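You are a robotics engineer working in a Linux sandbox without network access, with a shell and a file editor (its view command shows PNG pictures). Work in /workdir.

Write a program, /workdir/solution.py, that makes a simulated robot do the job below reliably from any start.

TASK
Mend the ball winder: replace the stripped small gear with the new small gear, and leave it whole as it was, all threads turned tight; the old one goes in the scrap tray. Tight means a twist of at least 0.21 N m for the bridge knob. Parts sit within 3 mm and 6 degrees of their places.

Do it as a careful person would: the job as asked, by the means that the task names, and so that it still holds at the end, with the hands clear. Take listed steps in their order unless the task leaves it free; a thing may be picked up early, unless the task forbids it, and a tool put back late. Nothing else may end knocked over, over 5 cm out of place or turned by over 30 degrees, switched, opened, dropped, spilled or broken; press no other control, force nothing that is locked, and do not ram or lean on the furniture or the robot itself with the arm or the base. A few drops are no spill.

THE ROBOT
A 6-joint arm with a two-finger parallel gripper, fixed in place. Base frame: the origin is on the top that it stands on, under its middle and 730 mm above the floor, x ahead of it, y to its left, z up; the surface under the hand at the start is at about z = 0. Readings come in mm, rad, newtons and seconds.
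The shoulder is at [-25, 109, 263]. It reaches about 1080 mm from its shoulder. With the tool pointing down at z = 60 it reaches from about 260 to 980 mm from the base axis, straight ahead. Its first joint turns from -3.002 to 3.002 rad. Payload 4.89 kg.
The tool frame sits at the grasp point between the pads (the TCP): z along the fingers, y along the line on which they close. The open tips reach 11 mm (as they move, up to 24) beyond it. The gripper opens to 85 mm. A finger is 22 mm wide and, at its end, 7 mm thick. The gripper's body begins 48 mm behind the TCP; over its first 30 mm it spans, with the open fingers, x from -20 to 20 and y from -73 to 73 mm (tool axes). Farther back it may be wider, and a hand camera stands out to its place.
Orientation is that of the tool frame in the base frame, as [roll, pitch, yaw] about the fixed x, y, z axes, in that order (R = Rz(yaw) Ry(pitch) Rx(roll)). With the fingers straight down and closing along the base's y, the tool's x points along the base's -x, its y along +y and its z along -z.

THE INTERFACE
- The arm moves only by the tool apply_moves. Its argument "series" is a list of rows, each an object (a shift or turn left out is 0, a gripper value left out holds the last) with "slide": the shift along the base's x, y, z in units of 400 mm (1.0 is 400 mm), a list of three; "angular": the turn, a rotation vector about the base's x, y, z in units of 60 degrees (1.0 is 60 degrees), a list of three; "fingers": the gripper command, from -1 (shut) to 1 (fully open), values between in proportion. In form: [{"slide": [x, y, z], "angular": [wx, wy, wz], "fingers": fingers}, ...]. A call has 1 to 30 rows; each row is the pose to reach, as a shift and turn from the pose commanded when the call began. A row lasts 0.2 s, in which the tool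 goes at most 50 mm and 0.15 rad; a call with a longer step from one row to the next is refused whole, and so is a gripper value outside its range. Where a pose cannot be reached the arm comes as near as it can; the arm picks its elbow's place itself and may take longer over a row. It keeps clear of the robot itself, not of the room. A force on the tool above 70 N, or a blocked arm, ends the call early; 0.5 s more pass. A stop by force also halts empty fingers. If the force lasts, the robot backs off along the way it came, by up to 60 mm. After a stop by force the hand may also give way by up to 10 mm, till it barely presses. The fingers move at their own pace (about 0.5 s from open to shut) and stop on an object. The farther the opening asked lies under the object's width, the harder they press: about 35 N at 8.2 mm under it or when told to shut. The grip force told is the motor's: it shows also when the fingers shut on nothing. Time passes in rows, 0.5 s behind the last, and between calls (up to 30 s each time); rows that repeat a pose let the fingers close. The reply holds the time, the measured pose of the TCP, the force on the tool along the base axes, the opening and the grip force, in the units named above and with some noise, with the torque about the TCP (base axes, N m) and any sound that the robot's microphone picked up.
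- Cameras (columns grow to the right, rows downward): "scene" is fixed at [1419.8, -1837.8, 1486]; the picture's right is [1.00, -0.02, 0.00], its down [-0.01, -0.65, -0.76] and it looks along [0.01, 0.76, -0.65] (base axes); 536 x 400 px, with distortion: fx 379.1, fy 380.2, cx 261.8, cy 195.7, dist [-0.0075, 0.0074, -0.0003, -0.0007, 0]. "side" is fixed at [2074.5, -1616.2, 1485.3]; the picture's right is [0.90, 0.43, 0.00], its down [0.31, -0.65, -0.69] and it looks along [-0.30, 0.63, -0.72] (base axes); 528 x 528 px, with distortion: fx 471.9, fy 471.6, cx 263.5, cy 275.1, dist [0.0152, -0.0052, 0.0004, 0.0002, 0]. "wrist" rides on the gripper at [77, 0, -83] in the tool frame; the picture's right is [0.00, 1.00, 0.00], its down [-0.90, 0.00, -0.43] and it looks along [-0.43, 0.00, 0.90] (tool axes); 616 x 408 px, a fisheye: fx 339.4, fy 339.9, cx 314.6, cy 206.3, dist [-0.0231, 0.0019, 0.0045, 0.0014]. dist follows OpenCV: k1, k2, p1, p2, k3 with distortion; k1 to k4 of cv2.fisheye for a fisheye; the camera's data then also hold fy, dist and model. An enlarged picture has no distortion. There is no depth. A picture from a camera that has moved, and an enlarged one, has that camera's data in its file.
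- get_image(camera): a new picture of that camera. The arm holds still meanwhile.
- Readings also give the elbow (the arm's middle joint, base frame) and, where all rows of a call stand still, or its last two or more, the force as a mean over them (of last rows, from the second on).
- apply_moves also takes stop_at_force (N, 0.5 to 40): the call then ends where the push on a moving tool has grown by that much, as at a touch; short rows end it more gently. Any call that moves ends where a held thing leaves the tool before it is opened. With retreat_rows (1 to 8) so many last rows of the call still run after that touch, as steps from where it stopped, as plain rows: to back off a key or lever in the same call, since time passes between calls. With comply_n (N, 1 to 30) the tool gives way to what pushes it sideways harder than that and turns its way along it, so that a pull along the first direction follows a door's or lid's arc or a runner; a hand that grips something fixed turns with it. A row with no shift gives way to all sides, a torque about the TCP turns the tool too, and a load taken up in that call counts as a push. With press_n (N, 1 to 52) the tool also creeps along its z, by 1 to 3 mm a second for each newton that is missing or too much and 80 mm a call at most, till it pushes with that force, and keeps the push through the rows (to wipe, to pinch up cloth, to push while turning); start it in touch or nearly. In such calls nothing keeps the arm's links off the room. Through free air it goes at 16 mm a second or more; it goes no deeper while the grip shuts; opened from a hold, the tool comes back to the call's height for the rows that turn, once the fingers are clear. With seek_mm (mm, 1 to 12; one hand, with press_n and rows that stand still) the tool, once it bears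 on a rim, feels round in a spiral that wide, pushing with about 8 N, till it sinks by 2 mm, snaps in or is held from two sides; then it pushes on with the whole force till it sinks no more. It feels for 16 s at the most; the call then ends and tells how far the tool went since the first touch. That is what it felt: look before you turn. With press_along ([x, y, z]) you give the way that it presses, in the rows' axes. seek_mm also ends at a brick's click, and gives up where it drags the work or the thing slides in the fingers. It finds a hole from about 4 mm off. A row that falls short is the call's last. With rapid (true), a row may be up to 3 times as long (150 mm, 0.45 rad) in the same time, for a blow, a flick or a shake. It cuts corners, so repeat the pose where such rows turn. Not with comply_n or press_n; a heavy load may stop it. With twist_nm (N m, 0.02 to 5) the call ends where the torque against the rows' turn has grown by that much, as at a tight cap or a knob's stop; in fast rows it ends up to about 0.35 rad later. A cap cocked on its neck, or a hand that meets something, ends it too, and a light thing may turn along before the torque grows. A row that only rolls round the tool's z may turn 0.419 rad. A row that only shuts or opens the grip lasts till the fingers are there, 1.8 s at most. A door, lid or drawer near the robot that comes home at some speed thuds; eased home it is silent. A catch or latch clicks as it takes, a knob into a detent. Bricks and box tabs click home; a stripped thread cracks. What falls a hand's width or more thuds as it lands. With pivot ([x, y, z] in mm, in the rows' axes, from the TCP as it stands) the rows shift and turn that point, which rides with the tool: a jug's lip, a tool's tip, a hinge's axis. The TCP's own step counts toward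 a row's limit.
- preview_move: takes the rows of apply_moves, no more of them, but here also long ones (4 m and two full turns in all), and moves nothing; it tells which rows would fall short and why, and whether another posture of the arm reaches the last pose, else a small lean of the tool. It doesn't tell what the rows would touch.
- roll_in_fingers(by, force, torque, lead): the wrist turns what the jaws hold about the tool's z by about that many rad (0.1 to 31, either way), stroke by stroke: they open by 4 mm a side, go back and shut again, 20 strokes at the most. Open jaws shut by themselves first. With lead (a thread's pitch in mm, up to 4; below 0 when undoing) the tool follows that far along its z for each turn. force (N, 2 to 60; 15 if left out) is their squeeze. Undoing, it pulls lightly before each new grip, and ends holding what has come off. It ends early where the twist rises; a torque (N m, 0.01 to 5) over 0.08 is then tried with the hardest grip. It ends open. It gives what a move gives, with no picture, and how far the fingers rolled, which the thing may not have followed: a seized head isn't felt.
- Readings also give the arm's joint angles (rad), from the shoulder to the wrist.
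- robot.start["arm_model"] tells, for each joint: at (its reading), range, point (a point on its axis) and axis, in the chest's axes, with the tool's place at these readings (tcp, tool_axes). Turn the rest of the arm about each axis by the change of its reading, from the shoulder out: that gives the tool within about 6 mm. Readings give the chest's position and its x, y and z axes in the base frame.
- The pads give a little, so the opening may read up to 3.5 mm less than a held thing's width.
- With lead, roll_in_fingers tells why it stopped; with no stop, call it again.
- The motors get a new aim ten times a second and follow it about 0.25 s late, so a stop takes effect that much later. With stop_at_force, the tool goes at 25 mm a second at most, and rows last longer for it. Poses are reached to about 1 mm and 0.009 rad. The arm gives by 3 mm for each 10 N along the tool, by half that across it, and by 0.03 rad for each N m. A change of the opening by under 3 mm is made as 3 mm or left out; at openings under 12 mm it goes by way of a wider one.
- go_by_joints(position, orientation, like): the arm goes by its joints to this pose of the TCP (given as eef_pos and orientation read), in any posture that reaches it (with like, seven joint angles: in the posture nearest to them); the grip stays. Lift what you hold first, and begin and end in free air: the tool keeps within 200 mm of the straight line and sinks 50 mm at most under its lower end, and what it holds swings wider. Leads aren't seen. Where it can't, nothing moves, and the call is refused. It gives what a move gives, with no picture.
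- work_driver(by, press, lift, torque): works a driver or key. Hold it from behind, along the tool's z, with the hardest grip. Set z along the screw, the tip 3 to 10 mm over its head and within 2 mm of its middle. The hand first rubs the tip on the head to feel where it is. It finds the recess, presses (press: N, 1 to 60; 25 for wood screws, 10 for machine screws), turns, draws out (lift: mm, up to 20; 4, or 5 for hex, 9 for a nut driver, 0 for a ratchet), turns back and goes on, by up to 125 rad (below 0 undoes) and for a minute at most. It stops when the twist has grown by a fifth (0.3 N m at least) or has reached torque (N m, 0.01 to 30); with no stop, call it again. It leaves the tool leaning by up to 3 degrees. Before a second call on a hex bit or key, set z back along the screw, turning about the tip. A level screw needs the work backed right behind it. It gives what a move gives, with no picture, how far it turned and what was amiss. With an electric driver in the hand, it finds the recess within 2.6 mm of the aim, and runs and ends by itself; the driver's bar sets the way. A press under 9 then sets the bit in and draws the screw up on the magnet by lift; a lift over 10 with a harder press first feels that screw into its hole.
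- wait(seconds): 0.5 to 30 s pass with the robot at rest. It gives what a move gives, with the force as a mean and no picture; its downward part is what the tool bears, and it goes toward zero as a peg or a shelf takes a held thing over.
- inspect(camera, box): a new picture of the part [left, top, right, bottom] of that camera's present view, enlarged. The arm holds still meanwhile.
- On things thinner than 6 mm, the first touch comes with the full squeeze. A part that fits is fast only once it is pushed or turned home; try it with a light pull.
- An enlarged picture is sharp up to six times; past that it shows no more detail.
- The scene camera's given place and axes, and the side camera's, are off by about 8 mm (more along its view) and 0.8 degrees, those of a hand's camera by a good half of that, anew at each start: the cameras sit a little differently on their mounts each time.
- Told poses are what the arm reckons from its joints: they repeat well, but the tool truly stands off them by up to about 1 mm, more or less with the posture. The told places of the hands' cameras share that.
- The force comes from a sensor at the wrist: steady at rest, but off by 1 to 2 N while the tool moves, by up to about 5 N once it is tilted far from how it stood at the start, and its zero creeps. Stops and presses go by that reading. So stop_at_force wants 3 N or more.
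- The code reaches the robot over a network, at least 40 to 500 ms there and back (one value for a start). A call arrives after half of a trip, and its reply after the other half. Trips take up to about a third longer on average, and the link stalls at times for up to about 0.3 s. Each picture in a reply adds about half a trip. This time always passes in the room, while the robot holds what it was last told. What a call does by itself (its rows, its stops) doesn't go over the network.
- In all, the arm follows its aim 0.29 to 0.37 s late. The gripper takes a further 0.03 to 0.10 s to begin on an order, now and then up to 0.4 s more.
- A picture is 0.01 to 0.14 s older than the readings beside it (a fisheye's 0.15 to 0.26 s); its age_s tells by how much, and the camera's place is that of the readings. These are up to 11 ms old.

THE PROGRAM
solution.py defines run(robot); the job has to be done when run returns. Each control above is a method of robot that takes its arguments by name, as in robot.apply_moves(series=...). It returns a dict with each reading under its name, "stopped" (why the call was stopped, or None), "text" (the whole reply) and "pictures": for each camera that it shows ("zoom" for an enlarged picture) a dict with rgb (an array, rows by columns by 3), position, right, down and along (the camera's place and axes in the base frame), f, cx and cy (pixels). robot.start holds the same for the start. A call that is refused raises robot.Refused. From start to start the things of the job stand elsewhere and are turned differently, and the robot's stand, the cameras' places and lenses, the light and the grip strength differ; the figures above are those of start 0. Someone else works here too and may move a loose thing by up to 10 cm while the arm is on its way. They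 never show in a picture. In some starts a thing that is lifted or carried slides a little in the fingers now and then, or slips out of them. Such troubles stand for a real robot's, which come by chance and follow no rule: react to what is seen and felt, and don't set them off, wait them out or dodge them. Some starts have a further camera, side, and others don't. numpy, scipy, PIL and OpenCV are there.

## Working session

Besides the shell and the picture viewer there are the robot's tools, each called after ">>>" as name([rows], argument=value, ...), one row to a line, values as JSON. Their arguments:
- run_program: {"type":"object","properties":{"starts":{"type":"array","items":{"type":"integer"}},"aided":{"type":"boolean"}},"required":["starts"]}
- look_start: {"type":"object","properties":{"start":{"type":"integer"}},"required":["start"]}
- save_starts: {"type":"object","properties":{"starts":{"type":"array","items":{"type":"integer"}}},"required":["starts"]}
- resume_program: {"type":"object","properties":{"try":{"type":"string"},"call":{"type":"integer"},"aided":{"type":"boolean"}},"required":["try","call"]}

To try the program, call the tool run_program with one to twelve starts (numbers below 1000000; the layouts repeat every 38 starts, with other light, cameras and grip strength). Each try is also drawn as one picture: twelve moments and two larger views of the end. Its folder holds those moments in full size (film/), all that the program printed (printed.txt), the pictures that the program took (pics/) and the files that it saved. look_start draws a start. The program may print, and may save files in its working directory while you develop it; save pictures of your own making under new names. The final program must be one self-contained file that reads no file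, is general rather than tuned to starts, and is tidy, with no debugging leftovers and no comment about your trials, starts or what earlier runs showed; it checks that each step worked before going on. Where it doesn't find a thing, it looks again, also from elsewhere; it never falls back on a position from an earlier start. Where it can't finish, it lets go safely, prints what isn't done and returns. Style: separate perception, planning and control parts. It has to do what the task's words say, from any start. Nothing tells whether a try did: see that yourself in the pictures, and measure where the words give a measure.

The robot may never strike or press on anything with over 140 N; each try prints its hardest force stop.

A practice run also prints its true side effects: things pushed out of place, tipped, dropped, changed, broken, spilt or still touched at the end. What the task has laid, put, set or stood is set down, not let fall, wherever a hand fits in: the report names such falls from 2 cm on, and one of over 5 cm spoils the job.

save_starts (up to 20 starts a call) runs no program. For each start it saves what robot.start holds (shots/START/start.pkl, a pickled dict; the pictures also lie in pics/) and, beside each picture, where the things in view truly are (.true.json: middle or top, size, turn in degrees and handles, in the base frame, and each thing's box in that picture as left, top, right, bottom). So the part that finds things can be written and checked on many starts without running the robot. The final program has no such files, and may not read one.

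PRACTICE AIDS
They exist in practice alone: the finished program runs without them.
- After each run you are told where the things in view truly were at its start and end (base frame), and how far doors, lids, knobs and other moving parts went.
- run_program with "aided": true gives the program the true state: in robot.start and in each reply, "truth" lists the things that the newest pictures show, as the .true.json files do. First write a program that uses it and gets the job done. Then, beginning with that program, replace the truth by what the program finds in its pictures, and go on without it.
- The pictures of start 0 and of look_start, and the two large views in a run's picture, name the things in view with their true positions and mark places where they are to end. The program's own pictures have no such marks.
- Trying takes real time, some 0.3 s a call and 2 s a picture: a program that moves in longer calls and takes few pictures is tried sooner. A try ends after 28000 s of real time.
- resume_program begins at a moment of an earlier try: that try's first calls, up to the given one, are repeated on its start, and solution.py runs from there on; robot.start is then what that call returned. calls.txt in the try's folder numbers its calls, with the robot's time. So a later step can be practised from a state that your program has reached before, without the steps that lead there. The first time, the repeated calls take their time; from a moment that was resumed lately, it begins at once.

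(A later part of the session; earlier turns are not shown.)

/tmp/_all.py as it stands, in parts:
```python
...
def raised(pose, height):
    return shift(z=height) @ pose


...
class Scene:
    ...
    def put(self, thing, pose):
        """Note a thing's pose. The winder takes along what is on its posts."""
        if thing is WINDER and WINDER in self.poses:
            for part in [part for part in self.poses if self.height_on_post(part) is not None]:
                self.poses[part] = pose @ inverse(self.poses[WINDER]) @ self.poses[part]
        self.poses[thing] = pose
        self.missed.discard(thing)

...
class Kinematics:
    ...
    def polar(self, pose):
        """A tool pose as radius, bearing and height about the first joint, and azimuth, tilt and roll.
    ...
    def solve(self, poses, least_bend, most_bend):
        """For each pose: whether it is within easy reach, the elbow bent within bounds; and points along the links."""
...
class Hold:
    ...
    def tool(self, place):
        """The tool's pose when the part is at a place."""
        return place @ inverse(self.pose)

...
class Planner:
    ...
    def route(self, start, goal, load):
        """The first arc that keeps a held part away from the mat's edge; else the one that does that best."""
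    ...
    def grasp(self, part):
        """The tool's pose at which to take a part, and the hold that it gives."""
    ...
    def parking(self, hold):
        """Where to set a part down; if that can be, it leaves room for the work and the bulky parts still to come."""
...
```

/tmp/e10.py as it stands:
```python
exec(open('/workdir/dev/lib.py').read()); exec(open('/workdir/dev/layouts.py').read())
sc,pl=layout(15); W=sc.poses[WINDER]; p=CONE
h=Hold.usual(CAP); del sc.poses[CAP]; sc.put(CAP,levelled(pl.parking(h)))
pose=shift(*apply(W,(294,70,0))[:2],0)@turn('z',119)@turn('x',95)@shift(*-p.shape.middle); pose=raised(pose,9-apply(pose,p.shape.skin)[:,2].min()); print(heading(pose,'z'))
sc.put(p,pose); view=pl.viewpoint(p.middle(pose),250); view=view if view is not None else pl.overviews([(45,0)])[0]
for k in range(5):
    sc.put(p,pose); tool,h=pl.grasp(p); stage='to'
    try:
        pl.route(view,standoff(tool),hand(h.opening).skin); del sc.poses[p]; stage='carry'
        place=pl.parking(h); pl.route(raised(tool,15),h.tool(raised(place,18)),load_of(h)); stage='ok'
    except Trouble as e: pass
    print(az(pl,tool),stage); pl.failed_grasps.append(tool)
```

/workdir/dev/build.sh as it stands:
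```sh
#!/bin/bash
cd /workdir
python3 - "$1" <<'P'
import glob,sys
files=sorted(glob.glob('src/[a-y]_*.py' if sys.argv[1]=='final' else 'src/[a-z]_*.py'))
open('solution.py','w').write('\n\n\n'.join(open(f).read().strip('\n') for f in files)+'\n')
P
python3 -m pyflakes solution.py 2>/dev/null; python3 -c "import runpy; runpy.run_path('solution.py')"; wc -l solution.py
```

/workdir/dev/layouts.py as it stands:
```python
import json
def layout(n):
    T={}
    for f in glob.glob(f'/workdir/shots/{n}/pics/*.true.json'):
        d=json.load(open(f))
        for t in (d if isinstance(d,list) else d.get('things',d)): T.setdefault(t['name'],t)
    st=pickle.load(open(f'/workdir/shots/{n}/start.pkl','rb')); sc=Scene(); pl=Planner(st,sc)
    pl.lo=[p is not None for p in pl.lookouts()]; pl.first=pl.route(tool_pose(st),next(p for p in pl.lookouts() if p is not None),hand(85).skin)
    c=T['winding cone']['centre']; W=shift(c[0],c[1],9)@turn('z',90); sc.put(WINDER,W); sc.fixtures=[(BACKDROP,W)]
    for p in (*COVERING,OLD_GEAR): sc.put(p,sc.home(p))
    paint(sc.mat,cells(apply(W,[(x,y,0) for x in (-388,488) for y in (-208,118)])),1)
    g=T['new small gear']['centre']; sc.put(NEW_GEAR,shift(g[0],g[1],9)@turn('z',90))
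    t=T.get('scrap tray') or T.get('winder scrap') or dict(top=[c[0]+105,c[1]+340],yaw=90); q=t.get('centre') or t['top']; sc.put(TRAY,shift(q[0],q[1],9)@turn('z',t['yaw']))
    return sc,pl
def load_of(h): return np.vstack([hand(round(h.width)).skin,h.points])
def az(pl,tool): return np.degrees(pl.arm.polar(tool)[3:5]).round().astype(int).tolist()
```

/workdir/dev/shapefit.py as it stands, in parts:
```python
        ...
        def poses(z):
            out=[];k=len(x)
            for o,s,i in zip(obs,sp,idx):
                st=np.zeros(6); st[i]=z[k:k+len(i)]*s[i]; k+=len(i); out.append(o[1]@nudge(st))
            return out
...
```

```bash
cd /workdir && export OMP_NUM_THREADS=1; cat >> /tmp/e10.py <<'E'
pl.failed_grasps=[]; sc.put(p,pose); tool,h=pl.grasp(p); del sc.poses[p]; place=pl.parking(h); goal=h.tool(raised(place,18))
print(pl.arm.polar(tool),pl.arm.polar(goal))
old=pl.reaches; n=[0]
def spy(P,passing=False):
    e=old(P,passing); easy,links=pl.arm.solve(P,0.1,2.73); n[0]+=1
    if n[0] in (1,2,3,5,6,9,10): print(''.join('.' if a else 'r' if b else 'K' for a,b in zip(e,easy)))
    return e
pl.reaches=spy
try: pl.route(raised(tool,15),goal,load_of(h))
except Trouble: pass
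E
python3 /tmp/e10.py | tail -8
```

```text
[760.49   1.35  37.74   3.65  -0.52   0.  ] [731.06   1.3  107.83  -0.     1.05  -0.  ]
..........................................rrrrrrrrrrrr..........rr...............
..........................rrrrrrrrrrrrrrrrrrrrrrrrKKKKKKKKKKKKKKKKKKKK...........
..................rrrrrrrrrrrrrrrrrrrrrKKKKKKKKKKKKKKKKKKKKKKKKKKKKKKKKKK........
.............................................rrrrrrrrr........rrrrr..............
.................................rrrrrrrrrrrrrrKKKKKKKKKKKKKKKKKKKKKKKK..........
..............................................rrrrrrr..KKKKKKKKKKKKKK............
...................................rrrrrrrrKKKKKKKKKKKKKKKKKKKKKKKKKKKKKK........
```

```bash
cd /workdir && dev/build.sh final && cp solution.py /tmp/final_v7.py && awk 'length>120' solution.py | wc -l && diff /tmp/final_v6.py solution.py | grep -c '^[<>]'
```

```text
1980 solution.py
0
21
```

>>> run_program(starts=[284,285,286,287,288,289,290,291,292,293,294,296])

```text
start 284: the program ran to its end; ended at 1417 s after 663 calls; force stops 0; side effects: none; picture: runs/065_start284/film.png
truly, at the start (base frame, mm): wooden gear middle [214.0, 575.0, 58.0], turned 90.0 degrees; new small gear middle [402.0, 378.0, 27.0], turned -127.0 degrees; gear bridge middle [214.0, 536.0, 61.0], turned 90.0 degrees; platter middle [214.0, 480.0, 75.0], turned 90.0 degrees; winding cone middle [214.0, 480.0, 122.0], turned 90.0 degrees; bridge knob middle [214.0, 412.0, 75.0], turned 90.0 degrees; bridge knob middle [214.0, 660.0, 75.0], turned 90.0 degrees; winder crank middle [237.0, 575.0, 95.0], turned 90.0 degrees; end cap middle [214.0, 480.0, 174.0], turned 90.0 degrees; stripped small gear middle [214.0, 480.0, 52.0], turned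 90.0 degrees; winder scrap top [319.0, 820.0, 13.0], turned 90.0 degrees
truly, at the end (base frame, mm): wooden gear middle [214.0, 575.0, 58.0], turned 90.0 degrees; new small gear middle [213.0, 480.0, 52.0], turned -123.0 degrees; gear bridge middle [214.0, 536.0, 61.0], turned 90.0 degrees; platter middle [213.0, 480.0, 75.0], turned 83.0 degrees; winding cone middle [213.0, 479.0, 122.0], turned 91.0 degrees; bridge knob middle [213.0, 412.0, 75.0], turned -178.0 degrees; bridge knob middle [214.0, 660.0, 75.0], turned -178.0 degrees; winder crank middle [237.0, 575.0, 95.0], turned 90.0 degrees; end cap middle [213.0, 480.0, 174.0], turned 90.0 degrees; stripped small gear middle [319.0, 820.0, 31.0], turned 50.0 degrees; winder scrap top [319.0, 820.0, 13.0], turned 90.0 degrees; ball winder base middle [213.0, 525.0, 93.0], turned 90.0 degrees; ball winder kit board middle [259.0, 530.0, 5.0], turned 90.0 degrees; ball winder leaflet middle [-44.0, 530.0, 213.0], turned 90.0 degrees; scrap tray middle [319.0, 820.0, 23.0], turned 90.0 degrees
platter: it slipped from the fingers
The winder is mended.

start 285: the program ran to its end; ended at 1393 s after 619 calls; force stops 0; side effects: none; picture: runs/065_start285/film.png
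truly, at the start (base frame, mm): wooden gear middle [265.0, 525.0, 58.0], turned 90.0 degrees; new small gear middle [264.0, 251.0, 27.0], turned -39.0 degrees; gear bridge middle [265.0, 486.0, 61.0], turned 90.0 degrees; platter middle [265.0, 430.0, 75.0], turned 90.0 degrees; winding cone middle [265.0, 430.0, 122.0], turned 90.0 degrees; bridge knob middle [265.0, 362.0, 75.0], turned 90.0 degrees; bridge knob middle [265.0, 610.0, 75.0], turned 90.0 degrees; winder crank middle [288.0, 525.0, 95.0], turned 90.0 degrees; end cap middle [265.0, 430.0, 174.0], turned 90.0 degrees; winder scrap top [370.0, 770.0, 13.0], turned 90.0 degrees; ball winder leaflet middle [7.0, 480.0, 213.0], turned 90.0 degrees; ball winder base middle [265.0, 475.0, 93.0], turned 90.0 degrees
truly, at the end (base frame, mm): wooden gear middle [263.0, 523.0, 58.0], turned 89.0 degrees; new small gear middle [262.0, 428.0, 52.0], turned -42.0 degrees; gear bridge middle [262.0, 484.0, 61.0], turned 89.0 degrees; platter middle [262.0, 428.0, 75.0], turned 89.0 degrees; winding cone middle [262.0, 428.0, 122.0], turned 90.0 degrees; bridge knob middle [261.0, 360.0, 75.0], turned 77.0 degrees; bridge knob middle [264.0, 608.0, 75.0], turned 143.0 degrees; winder crank middle [286.0, 523.0, 95.0], turned 90.0 degrees; end cap middle [262.0, 428.0, 174.0], turned 90.0 degrees; stripped small gear middle [371.0, 770.0, 31.0], turned 50.0 degrees; winder scrap top [371.0, 771.0, 13.0], turned 90.0 degrees; ball winder base middle [263.0, 473.0, 93.0], turned 89.0 degrees; ball winder kit board middle [311.0, 480.0, 5.0], turned 90.0 degrees; ball winder leaflet middle [7.0, 480.0, 213.0], turned 90.0 degrees; scrap tray middle [371.0, 771.0, 23.0], turned 90.0 degrees
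The winder is mended.

start 286: the program ran to its end; ended at 1451 s after 621 calls; force stops 0; side effects: none; picture: runs/065_start286/film.png
truly, at the start (base frame, mm): wooden gear middle [265.0, 525.0, 58.0], turned 90.0 degrees; new small gear middle [300.0, 234.0, 27.0], turned -59.0 degrees; gear bridge middle [265.0, 486.0, 61.0], turned 90.0 degrees; platter middle [265.0, 430.0, 75.0], turned 90.0 degrees; winding cone middle [265.0, 430.0, 122.0], turned 90.0 degrees; bridge knob middle [265.0, 362.0, 75.0], turned 90.0 degrees; bridge knob middle [265.0, 610.0, 75.0], turned 90.0 degrees; winder crank middle [288.0, 525.0, 95.0], turned 90.0 degrees; end cap middle [265.0, 430.0, 174.0], turned 90.0 degrees; stripped small gear middle [265.0, 430.0, 52.0], turned 90.0 degrees; winder scrap top [370.0, 770.0, 13.0], turned 90.0 degrees
truly, at the end (base frame, mm): wooden gear middle [264.0, 523.0, 58.0], turned 90.0 degrees; new small gear middle [264.0, 428.0, 52.0], turned -61.0 degrees; gear bridge middle [263.0, 484.0, 61.0], turned 90.0 degrees; platter middle [263.0, 428.0, 75.0], turned 90.0 degrees; winding cone middle [263.0, 429.0, 122.0], turned 90.0 degrees; bridge knob middle [264.0, 360.0, 75.0], turned 114.0 degrees; bridge knob middle [264.0, 608.0, 75.0], turned 125.0 degrees; winder crank middle [287.0, 523.0, 95.0], turned 90.0 degrees; end cap middle [264.0, 428.0, 174.0], turned 90.0 degrees; stripped small gear middle [370.0, 770.0, 31.0], turned 50.0 degrees; winder scrap top [370.0, 770.0, 13.0], turned 90.0 degrees; ball winder base middle [264.0, 473.0, 93.0], turned 90.0 degrees; ball winder kit board middle [310.0, 480.0, 5.0], turned 90.0 degrees; ball winder leaflet middle [7.0, 480.0, 213.0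], turned 90.0 degrees; scrap tray middle [370.0, 770.0, 23.0], turned 90.0 degrees
The winder is mended.

start 287: the program ran to its end; ended at 1238 s after 613 calls; force stops 0; side effects: none; picture: runs/065_start287/film.png
truly, at the start (base frame, mm): wooden gear middle [265.0, 525.0, 58.0], turned 90.0 degrees; new small gear middle [435.0, 379.0, 27.0], turned 24.0 degrees; gear bridge middle [265.0, 486.0, 61.0], turned 90.0 degrees; platter middle [265.0, 430.0, 75.0], turned 90.0 degrees; winding cone middle [265.0, 430.0, 122.0], turned 90.0 degrees; bridge knob middle [265.0, 362.0, 75.0], turned 90.0 degrees; bridge knob middle [265.0, 610.0, 75.0], turned 90.0 degrees; winder crank middle [288.0, 525.0, 95.0], turned 90.0 degrees; end cap middle [265.0, 430.0, 174.0], turned 90.0 degrees; stripped small gear middle [265.0, 430.0, 52.0], turned 90.0 degrees; winder scrap top [370.0, 770.0, 13.0], turned 90.0 degrees; ball winder base middle [265.0, 475.0, 93.0], turned 90.0 degrees; ball winder leaflet middle [7.0, 480.0, 213.0], turned 90.0 degrees; ball winder kit board middle [310.0, 480.0, 5.0], turned 90.0 degrees; scrap tray middle [370.0, 770.0, 23.0], turned 90.0 degrees
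truly, at the end (base frame, mm): wooden gear middle [264.0, 524.0, 58.0], turned 90.0 degrees; new small gear middle [264.0, 429.0, 52.0], turned 24.0 degrees; gear bridge middle [264.0, 485.0, 61.0], turned 90.0 degrees; platter middle [264.0, 429.0, 75.0], turned 75.0 degrees; winding cone middle [264.0, 429.0, 122.0], turned 90.0 degrees; bridge knob middle [264.0, 361.0, 75.0], turned 159.0 degrees; bridge knob middle [265.0, 609.0, 75.0], turned -176.0 degrees; winder crank middle [287.0, 524.0, 95.0], turned 90.0 degrees; end cap middle [264.0, 429.0, 174.0], turned 90.0 degrees; stripped small gear middle [371.0, 770.0, 31.0], turned 49.0 degrees; winder scrap top [370.0, 770.0, 13.0], turned 90.0 degrees; ball winder base middle [264.0, 474.0, 93.0], turned 90.0 degrees; ball winder kit board middle [310.0, 480.0, 5.0], turned 90.0 degrees; ball winder leaflet middle [7.0, 480.0, 213.0], turned 90.0 degrees; scrap tray middle [370.0, 770.0, 23.0], turned 90.0 degrees
The winder is mended.

start 288: the program ran to its end; ended at 1398 s after 639 calls; force stops 0; side effects: none; picture: runs/065_start288/film.png
truly, at the start (base frame, mm): wooden gear middle [265.0, 525.0, 58.0], turned 90.0 degrees; new small gear middle [451.0, 204.0, 27.0], turned -115.0 degrees; gear bridge middle [265.0, 486.0, 61.0], turned 90.0 degrees; platter middle [265.0, 430.0, 75.0], turned 90.0 degrees; winding cone middle [265.0, 430.0, 122.0], turned 90.0 degrees; bridge knob middle [265.0, 362.0, 75.0], turned 90.0 degrees; bridge knob middle [265.0, 610.0, 75.0], turned 90.0 degrees; winder crank middle [288.0, 525.0, 95.0], turned 90.0 degrees; end cap middle [265.0, 430.0, 174.0], turned 90.0 degrees; stripped small gear middle [265.0, 430.0, 52.0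], turned 90.0 degrees; winder scrap top [370.0, 770.0, 13.0], turned 90.0 degrees; ball winder leaflet middle [7.0, 480.0, 213.0], turned 90.0 degrees; ball winder base middle [265.0, 475.0, 93.0], turned 90.0 degrees
truly, at the end (base frame, mm): wooden gear middle [263.0, 525.0, 58.0], turned 90.0 degrees; new small gear middle [263.0, 430.0, 52.0], turned -123.0 degrees; gear bridge middle [263.0, 485.0, 61.0], turned 90.0 degrees; platter middle [264.0, 430.0, 75.0], turned 104.0 degrees; winding cone middle [263.0, 430.0, 122.0], turned 95.0 degrees; bridge knob middle [263.0, 362.0, 75.0], turned -175.0 degrees; bridge knob middle [263.0, 610.0, 75.0], turned 178.0 degrees; winder crank middle [286.0, 525.0, 95.0], turned 90.0 degrees; end cap middle [263.0, 430.0, 174.0], turned 90.0 degrees; stripped small gear middle [370.0, 770.0, 31.0], turned 50.0 degrees; winder scrap top [370.0, 770.0, 13.0], turned 90.0 degrees; ball winder base middle [263.0, 475.0, 93.0], turned 90.0 degrees; ball winder kit board middle [310.0, 480.0, 5.0], turned 90.0 degrees; ball winder leaflet middle [7.0, 480.0, 213.0], turned 90.0 degrees; scrap tray middle [370.0, 770.0, 23.0], turned 90.0 degrees
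The winder is mended.

start 289: the program ran to its end; ended at 1537 s after 617 calls; force stops 0; side effects: none; picture: runs/065_start289/film.png
truly, at the start (base frame, mm): wooden gear middle [265.0, 525.0, 58.0], turned 90.0 degrees; new small gear middle [431.0, 384.0, 27.0], turned 71.0 degrees; gear bridge middle [265.0, 486.0, 61.0], turned 90.0 degrees; platter middle [265.0, 430.0, 75.0], turned 90.0 degrees; winding cone middle [265.0, 430.0, 122.0], turned 90.0 degrees; bridge knob middle [265.0, 362.0, 75.0], turned 90.0 degrees; bridge knob middle [265.0, 610.0, 75.0], turned 90.0 degrees; winder crank middle [288.0, 525.0, 95.0], turned 90.0 degrees; end cap middle [265.0, 430.0, 174.0], turned 90.0 degrees; stripped small gear middle [265.0, 430.0, 52.0], turned 90.0 degrees; winder scrap top [370.0, 770.0, 13.0], turned 90.0 degrees
truly, at the end (base frame, mm): wooden gear middle [264.0, 524.0, 58.0], turned 90.0 degrees; new small gear middle [264.0, 429.0, 52.0], turned 73.0 degrees; gear bridge middle [265.0, 484.0, 61.0], turned 90.0 degrees; platter middle [264.0, 429.0, 75.0], turned 75.0 degrees; winding cone middle [264.0, 429.0, 122.0], turned 89.0 degrees; bridge knob middle [263.0, 361.0, 75.0], turned 127.0 degrees; bridge knob middle [265.0, 609.0, 75.0], turned 126.0 degrees; winder crank middle [287.0, 524.0, 95.0], turned 90.0 degrees; end cap middle [264.0, 429.0, 174.0], turned 91.0 degrees; stripped small gear middle [371.0, 770.0, 31.0], turned 50.0 degrees; winder scrap top [371.0, 770.0, 13.0], turned 90.0 degrees; ball winder base middle [264.0, 474.0, 93.0], turned 90.0 degrees; ball winder kit board middle [311.0, 480.0, 5.0], turned 90.0 degrees; ball winder leaflet middle [7.0, 480.0, 213.0],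 turned 90.0 degrees; scrap tray middle [371.0, 770.0, 23.0], turned 90.0 degrees
The winder is mended.

start 290: the program ran to its end; ended at 1451 s after 611 calls; force stops 0; side effects: none; picture: runs/065_start290/film.png
truly, at the start (base frame, mm): wooden gear middle [265.0, 525.0, 58.0], turned 90.0 degrees; new small gear middle [421.0, 419.0, 27.0], turned -26.0 degrees; gear bridge middle [265.0, 486.0, 61.0], turned 90.0 degrees; platter middle [265.0, 430.0, 75.0], turned 90.0 degrees; winding cone middle [265.0, 430.0, 122.0], turned 90.0 degrees; bridge knob middle [265.0, 362.0, 75.0], turned 90.0 degrees; bridge knob middle [265.0, 610.0, 75.0], turned 90.0 degrees; winder crank middle [288.0, 525.0, 95.0], turned 90.0 degrees; end cap middle [265.0, 430.0, 174.0], turned 90.0 degrees; stripped small gear middle [265.0, 430.0, 52.0], turned 90.0 degrees; winder scrap top [370.0, 770.0, 13.0], turned 90.0 degrees; ball winder leaflet middle [7.0, 480.0, 213.0], turned 90.0 degrees; ball winder base middle [265.0, 475.0, 93.0], turned 90.0 degrees; ball winder kit board middle [310.0, 480.0, 5.0], turned 90.0 degrees
truly, at the end (base frame, mm): wooden gear middle [263.0, 524.0, 58.0], turned 90.0 degrees; new small gear middle [263.0, 429.0, 52.0], turned -25.0 degrees; gear bridge middle [263.0, 485.0, 61.0], turned 90.0 degrees; platter middle [263.0, 428.0, 75.0], turned 90.0 degrees; winding cone middle [263.0, 429.0, 122.0], turned 90.0 degrees; bridge knob middle [263.0, 361.0, 75.0], turned 125.0 degrees; bridge knob middle [264.0, 609.0, 75.0], turned 171.0 degrees; winder crank middle [286.0, 524.0, 95.0], turned 90.0 degrees; end cap middle [263.0, 429.0, 174.0], turned 89.0 degrees; stripped small gear middle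 [371.0, 770.0, 31.0], turned 50.0 degrees; winder scrap top [371.0, 770.0, 13.0], turned 90.0 degrees; ball winder base middle [263.0, 474.0, 93.0], turned 90.0 degrees; ball winder kit board middle [311.0, 480.0, 5.0], turned 90.0 degrees; ball winder leaflet middle [7.0, 480.0, 213.0], turned 90.0 degrees; scrap tray middle [371.0, 770.0, 23.0], turned 90.0 degrees
The winder is mended.

start 291: the program ran to its end; ended at 1449 s after 621 calls; force stops 0; side effects: none; picture: runs/065_start291/film.png
truly, at the start (base frame, mm): wooden gear middle [265.0, 475.0, 58.0], turned 90.0 degrees; new small gear middle [415.0, 317.0, 27.0], turned -45.0 degrees; gear bridge middle [265.0, 436.0, 61.0], turned 90.0 degrees; platter middle [265.0, 380.0, 75.0], turned 90.0 degrees; winding cone middle [265.0, 380.0, 122.0], turned 90.0 degrees; bridge knob middle [265.0, 312.0, 75.0], turned 90.0 degrees; bridge knob middle [265.0, 560.0, 75.0], turned 90.0 degrees; winder crank middle [288.0, 475.0, 95.0], turned 90.0 degrees; end cap middle [265.0, 380.0, 174.0], turned 90.0 degrees; stripped small gear middle [265.0, 380.0, 52.0], turned 90.0 degrees; winder scrap top [370.0, 720.0, 13.0], turned 90.0 degrees; ball winder leaflet middle [7.0, 430.0, 213.0], turned 90.0 degrees; ball winder base middle [265.0, 425.0, 93.0], turned 90.0 degrees; ball winder kit board middle [310.0, 430.0, 5.0], turned 90.0 degrees; scrap tray middle [370.0, 720.0, 23.0], turned 90.0 degrees
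truly, at the end (base frame, mm): wooden gear middle [262.0, 474.0, 58.0], turned 89.0 degrees; new small gear middle [261.0, 379.0, 52.0], turned -41.0 degrees; gear bridge middle [261.0, 436.0, 61.0], turned 89.0 degrees; platter middle [261.0, 379.0, 75.0], turned 73.0 degrees; winding cone middle [262.0, 379.0, 122.0], turned 91.0 degrees; bridge knob middle [261.0, 311.0, 75.0], turned 108.0 degrees; bridge knob middle [263.0, 559.0, 75.0], turned 124.0 degrees; winder crank middle [285.0, 474.0, 95.0], turned 90.0 degrees; end cap middle [262.0, 379.0, 174.0], turned 90.0 degrees; stripped small gear middle [371.0, 721.0, 31.0], turned 75.0 degrees; winder scrap top [371.0, 721.0, 13.0], turned 90.0 degrees; ball winder base middle [262.0, 424.0, 93.0], turned 89.0 degrees; ball winder kit board middle [311.0, 431.0, 5.0], turned 90.0 degrees; ball winder leaflet middle [7.0, 430.0, 213.0], turned 90.0 degrees; scrap tray middle [371.0, 721.0, 23.0], turned 90.0 degrees
The winder is mended.

start 292: the program ran to its end; ended at 1218 s after 619 calls; force stops 0; side effects: none; picture: runs/065_start292/film.png
truly, at the start (base frame, mm): wooden gear middle [265.0, 525.0, 58.0], turned 90.0 degrees; new small gear middle [329.0, 145.0, 27.0], turned 71.0 degrees; gear bridge middle [265.0, 486.0, 61.0], turned 90.0 degrees; platter middle [265.0, 430.0, 75.0], turned 90.0 degrees; winding cone middle [265.0, 430.0, 122.0], turned 90.0 degrees; bridge knob middle [265.0, 362.0, 75.0], turned 90.0 degrees; bridge knob middle [265.0, 610.0, 75.0], turned 90.0 degrees; winder crank middle [288.0, 525.0, 95.0], turned 90.0 degrees; end cap middle [265.0, 430.0, 174.0], turned 90.0 degrees; stripped small gear middle [265.0, 430.0, 52.0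], turned 90.0 degrees; winder scrap top [370.0, 770.0, 13.0], turned 90.0 degrees; ball winder leaflet middle [7.0, 480.0, 213.0], turned 90.0 degrees; ball winder base middle [265.0, 475.0, 93.0], turned 90.0 degrees; ball winder kit board middle [310.0, 480.0, 5.0], turned 90.0 degrees
truly, at the end (base frame, mm): wooden gear middle [264.0, 524.0, 58.0], turned 90.0 degrees; new small gear middle [263.0, 429.0, 52.0], turned 73.0 degrees; gear bridge middle [264.0, 485.0, 61.0], turned 90.0 degrees; platter middle [264.0, 429.0, 75.0], turned 89.0 degrees; winding cone middle [263.0, 429.0, 122.0], turned 91.0 degrees; bridge knob middle [263.0, 361.0, 75.0], turned 126.0 degrees; bridge knob middle [265.0, 609.0, 75.0], turned 127.0 degrees; winder crank middle [287.0, 524.0, 95.0], turned 90.0 degrees; end cap middle [263.0, 429.0, 174.0], turned 92.0 degrees; stripped small gear middle [370.0, 769.0, 31.0], turned 50.0 degrees; winder scrap top [370.0, 770.0, 13.0], turned 90.0 degrees; ball winder base middle [264.0, 474.0, 93.0], turned 90.0 degrees; ball winder kit board middle [310.0, 480.0, 5.0], turned 90.0 degrees; ball winder leaflet middle [7.0, 480.0, 213.0], turned 90.0 degrees; scrap tray middle [370.0, 770.0, 23.0], turned 90.0 degrees
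The winder is mended.

start 293: the program ran to its end; ended at 1298 s after 616 calls; force stops 0; side effects: none; picture: runs/065_start293/film.png
truly, at the start (base frame, mm): wooden gear middle [265.0, 525.0, 58.0], turned 90.0 degrees; new small gear middle [425.0, 350.0, 27.0], turned -168.0 degrees; gear bridge middle [265.0, 486.0, 61.0], turned 90.0 degrees; platter middle [265.0, 430.0, 75.0], turned 90.0 degrees; winding cone middle [265.0, 430.0, 122.0], turned 90.0 degrees; bridge knob middle [265.0, 362.0, 75.0], turned 90.0 degrees; bridge knob middle [265.0, 610.0, 75.0], turned 90.0 degrees; winder crank middle [288.0, 525.0, 95.0], turned 90.0 degrees; end cap middle [265.0, 430.0, 174.0], turned 90.0 degrees; stripped small gear middle [265.0, 430.0, 52.0], turned 90.0 degrees; winder scrap top [370.0, 770.0, 13.0], turned 90.0 degrees; ball winder leaflet middle [11.0, 479.0, 213.0], turned 90.0 degrees; ball winder base middle [265.0, 475.0, 93.0], turned 90.0 degrees; ball winder kit board middle [310.0, 480.0, 5.0], turned 90.0 degrees
truly, at the end (base frame, mm): wooden gear middle [263.0, 524.0, 58.0], turned 89.0 degrees; new small gear middle [262.0, 429.0, 52.0], turned -173.0 degrees; gear bridge middle [263.0, 485.0, 61.0], turned 89.0 degrees; platter middle [262.0, 428.0, 75.0], turned 90.0 degrees; winding cone middle [262.0, 429.0, 122.0], turned 90.0 degrees; bridge knob middle [261.0, 361.0, 75.0], turned 125.0 degrees; bridge knob middle [265.0, 609.0, 75.0], turned 126.0 degrees; winder crank middle [286.0, 524.0, 95.0], turned 90.0 degrees; end cap middle [262.0, 429.0, 174.0], turned 88.0 degrees; stripped small gear middle [370.0, 771.0, 31.0], turned 50.0 degrees; winder scrap top [371.0, 770.0, 13.0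], turned 90.0 degrees; ball winder base middle [263.0, 474.0, 93.0], turned 89.0 degrees; ball winder kit board middle [311.0, 480.0, 5.0], turned 90.0 degrees; ball winder leaflet middle [11.0, 479.0, 213.0], turned 90.0 degrees; scrap tray middle [371.0, 770.0, 23.0], turned 90.0 degrees
The winder is mended.

start 294: the program ran to its end; ended at 1235 s after 613 calls; force stops 0; side effects: none; picture: runs/065_start294/film.png
truly, at the start (base frame, mm): wooden gear middle [265.0, 525.0, 58.0], turned 90.0 degrees; new small gear middle [331.0, 258.0, 27.0], turned 116.0 degrees; gear bridge middle [265.0, 486.0, 61.0], turned 90.0 degrees; platter middle [265.0, 430.0, 75.0], turned 90.0 degrees; winding cone middle [265.0, 430.0, 122.0], turned 90.0 degrees; bridge knob middle [265.0, 362.0, 75.0], turned 90.0 degrees; bridge knob middle [265.0, 610.0, 75.0], turned 90.0 degrees; winder crank middle [288.0, 525.0, 95.0], turned 90.0 degrees; end cap middle [265.0, 430.0, 174.0], turned 90.0 degrees; stripped small gear middle [265.0, 430.0, 52.0], turned 90.0 degrees; winder scrap top [370.0, 770.0, 13.0], turned 90.0 degrees; ball winder leaflet middle [7.0, 480.0, 213.0], turned 90.0 degrees; ball winder base middle [265.0, 475.0, 93.0], turned 90.0 degrees
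truly, at the end (base frame, mm): wooden gear middle [264.0, 526.0, 58.0], turned 90.0 degrees; new small gear middle [264.0, 431.0, 52.0], turned 123.0 degrees; gear bridge middle [264.0, 487.0, 61.0], turned 90.0 degrees; platter middle [264.0, 431.0, 75.0], turned 89.0 degrees; winding cone middle [264.0, 430.0, 122.0], turned 90.0 degrees; bridge knob middle [263.0, 363.0, 75.0], turned -176.0 degrees; bridge knob middle [264.0, 611.0, 75.0], turned 177.0 degrees; winder crank middle [287.0, 526.0, 95.0], turned 90.0 degrees; end cap middle [264.0, 431.0, 174.0], turned 90.0 degrees; stripped small gear middle [371.0, 770.0, 31.0], turned 50.0 degrees; winder scrap top [370.0, 771.0, 13.0], turned 90.0 degrees; ball winder base middle [264.0, 476.0, 93.0], turned 90.0 degrees; ball winder kit board middle [310.0, 481.0, 5.0], turned 90.0 degrees; ball winder leaflet middle [7.0, 480.0, 213.0], turned 90.0 degrees; scrap tray middle [370.0, 771.0, 23.0], turned 90.0 degrees
The winder is mended.

start 296: the program ran to its end; ended at 1340 s after 638 calls; force stops 0; side effects: none; picture: runs/065_start296/film.png
truly, at the start (base frame, mm): wooden gear middle [214.0, 575.0, 58.0], turned 90.0 degrees; new small gear middle [391.0, 287.0, 27.0], turned -94.0 degrees; gear bridge middle [214.0, 536.0, 61.0], turned 90.0 degrees; platter middle [214.0, 480.0, 75.0], turned 90.0 degrees; winding cone middle [214.0, 480.0, 122.0], turned 90.0 degrees; bridge knob middle [214.0, 412.0, 75.0], turned 90.0 degrees; bridge knob middle [214.0, 660.0, 75.0], turned 90.0 degrees; winder crank middle [237.0, 575.0, 95.0], turned 90.0 degrees; end cap middle [214.0, 480.0, 174.0], turned 90.0 degrees; stripped small gear middle [214.0, 480.0, 52.0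], turned 90.0 degrees; winder scrap top [319.0, 820.0, 13.0], turned 90.0 degrees
truly, at the end (base frame, mm): wooden gear middle [213.0, 575.0, 58.0], turned 90.0 degrees; new small gear middle [213.0, 480.0, 52.0], turned -90.0 degrees; gear bridge middle [213.0, 536.0, 61.0], turned 90.0 degrees; platter middle [213.0, 480.0, 75.0], turned 73.0 degrees; winding cone middle [213.0, 479.0, 122.0], turned 90.0 degrees; bridge knob middle [213.0, 412.0, 75.0], turned 139.0 degrees; bridge knob middle [214.0, 660.0, 75.0], turned 126.0 degrees; winder crank middle [236.0, 575.0, 95.0], turned 90.0 degrees; end cap middle [213.0, 480.0, 174.0], turned 90.0 degrees; stripped small gear middle [319.0, 821.0, 31.0], turned 50.0 degrees; winder scrap top [320.0, 821.0, 13.0], turned 90.0 degrees; ball winder base middle [213.0, 525.0, 93.0], turned 90.0 degrees; ball winder kit board middle [260.0, 531.0, 5.0], turned 90.0 degrees; ball winder leaflet middle [-44.0, 530.0, 213.0], turned 90.0 degrees; scrap tray middle [320.0, 821.0, 23.0], turned 90.0 degrees
The winder is mended.
```

```bash
cd /workdir && rm -rf runs/065*/pics; cmp solution.py runs/065_start284/solution.py && echo "same file as ran"; python3 -m pyflakes solution.py; grep -n -i -E "\bopen\(|pickle|truth|debug|trial|start [0-9]" solution.py; grep -c "print(" solution.py; for r in runs/065*; do echo -n "$(grep -c roll_in $r/calls.txt) "; done
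```

```text
same file as ran
802:        trials = settle((pivots @ nudge(steps) @ inverse(pivots) @ poses[:, None]).reshape(-1, 4, 4))
803:        rates = rate(trials).reshape(len(poses), -1)
805:        features = apply(trials[ranked], landmarks).reshape(len(ranked), -1)
806:        poses = trials[ranked[distinct(features, round(room), 0.3 * size)]]
3
4 4 4 4 4 4 4 4 4 4 4 4 python3.13: No module named pyflakes
```

View /workdir/runs/065_start284/film.png

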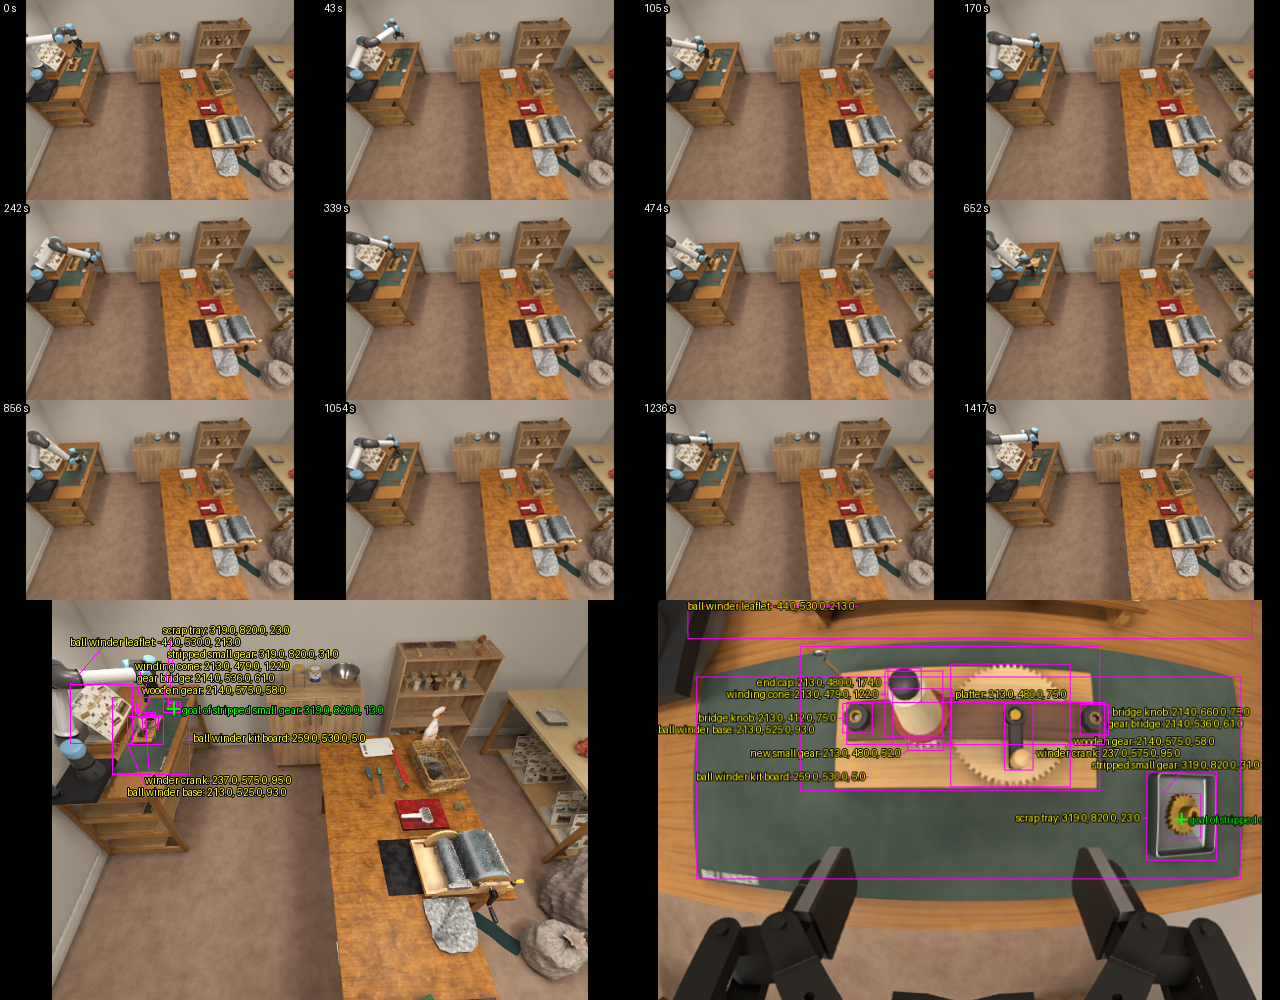

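```bash
cd /workdir && python3 - <<'E'
import ast,re,builtins,symtable
s=open('solution.py').read(); t=ast.parse(s)
defs={n.name for n in ast.walk(t) if isinstance(n,(ast.FunctionDef,ast.ClassDef))}
defs|={a.asname or a.name for n in ast.walk(t) if isinstance(n,(ast.Import,ast.ImportFrom)) for a in n.names}
defs|={n.id for n in ast.walk(t) if isinstance(n,ast.Name) and isinstance(n.ctx,ast.Store) and n.id.isupper()}
print('unused:',[d for d in defs if len(re.findall(r'\b'+d+r'\b',s))<2 and not d.startswith('__')])
top=symtable.symtable(s,'s','exec'); known={x.get_name() for x in top.get_symbols() if x.is_assigned() or x.is_imported() or x.is_namespace()}|set(dir(builtins))
def walk(tb):
    for x in tb.get_symbols():
        if x.is_global() and x.is_referenced() and x.get_name() not in known: yield x.get_name()
    for c in tb.get_children(): yield from walk(c)
print('undefined:',set(walk(top)))
E
```

```text
unused: []
undefined: set()
```

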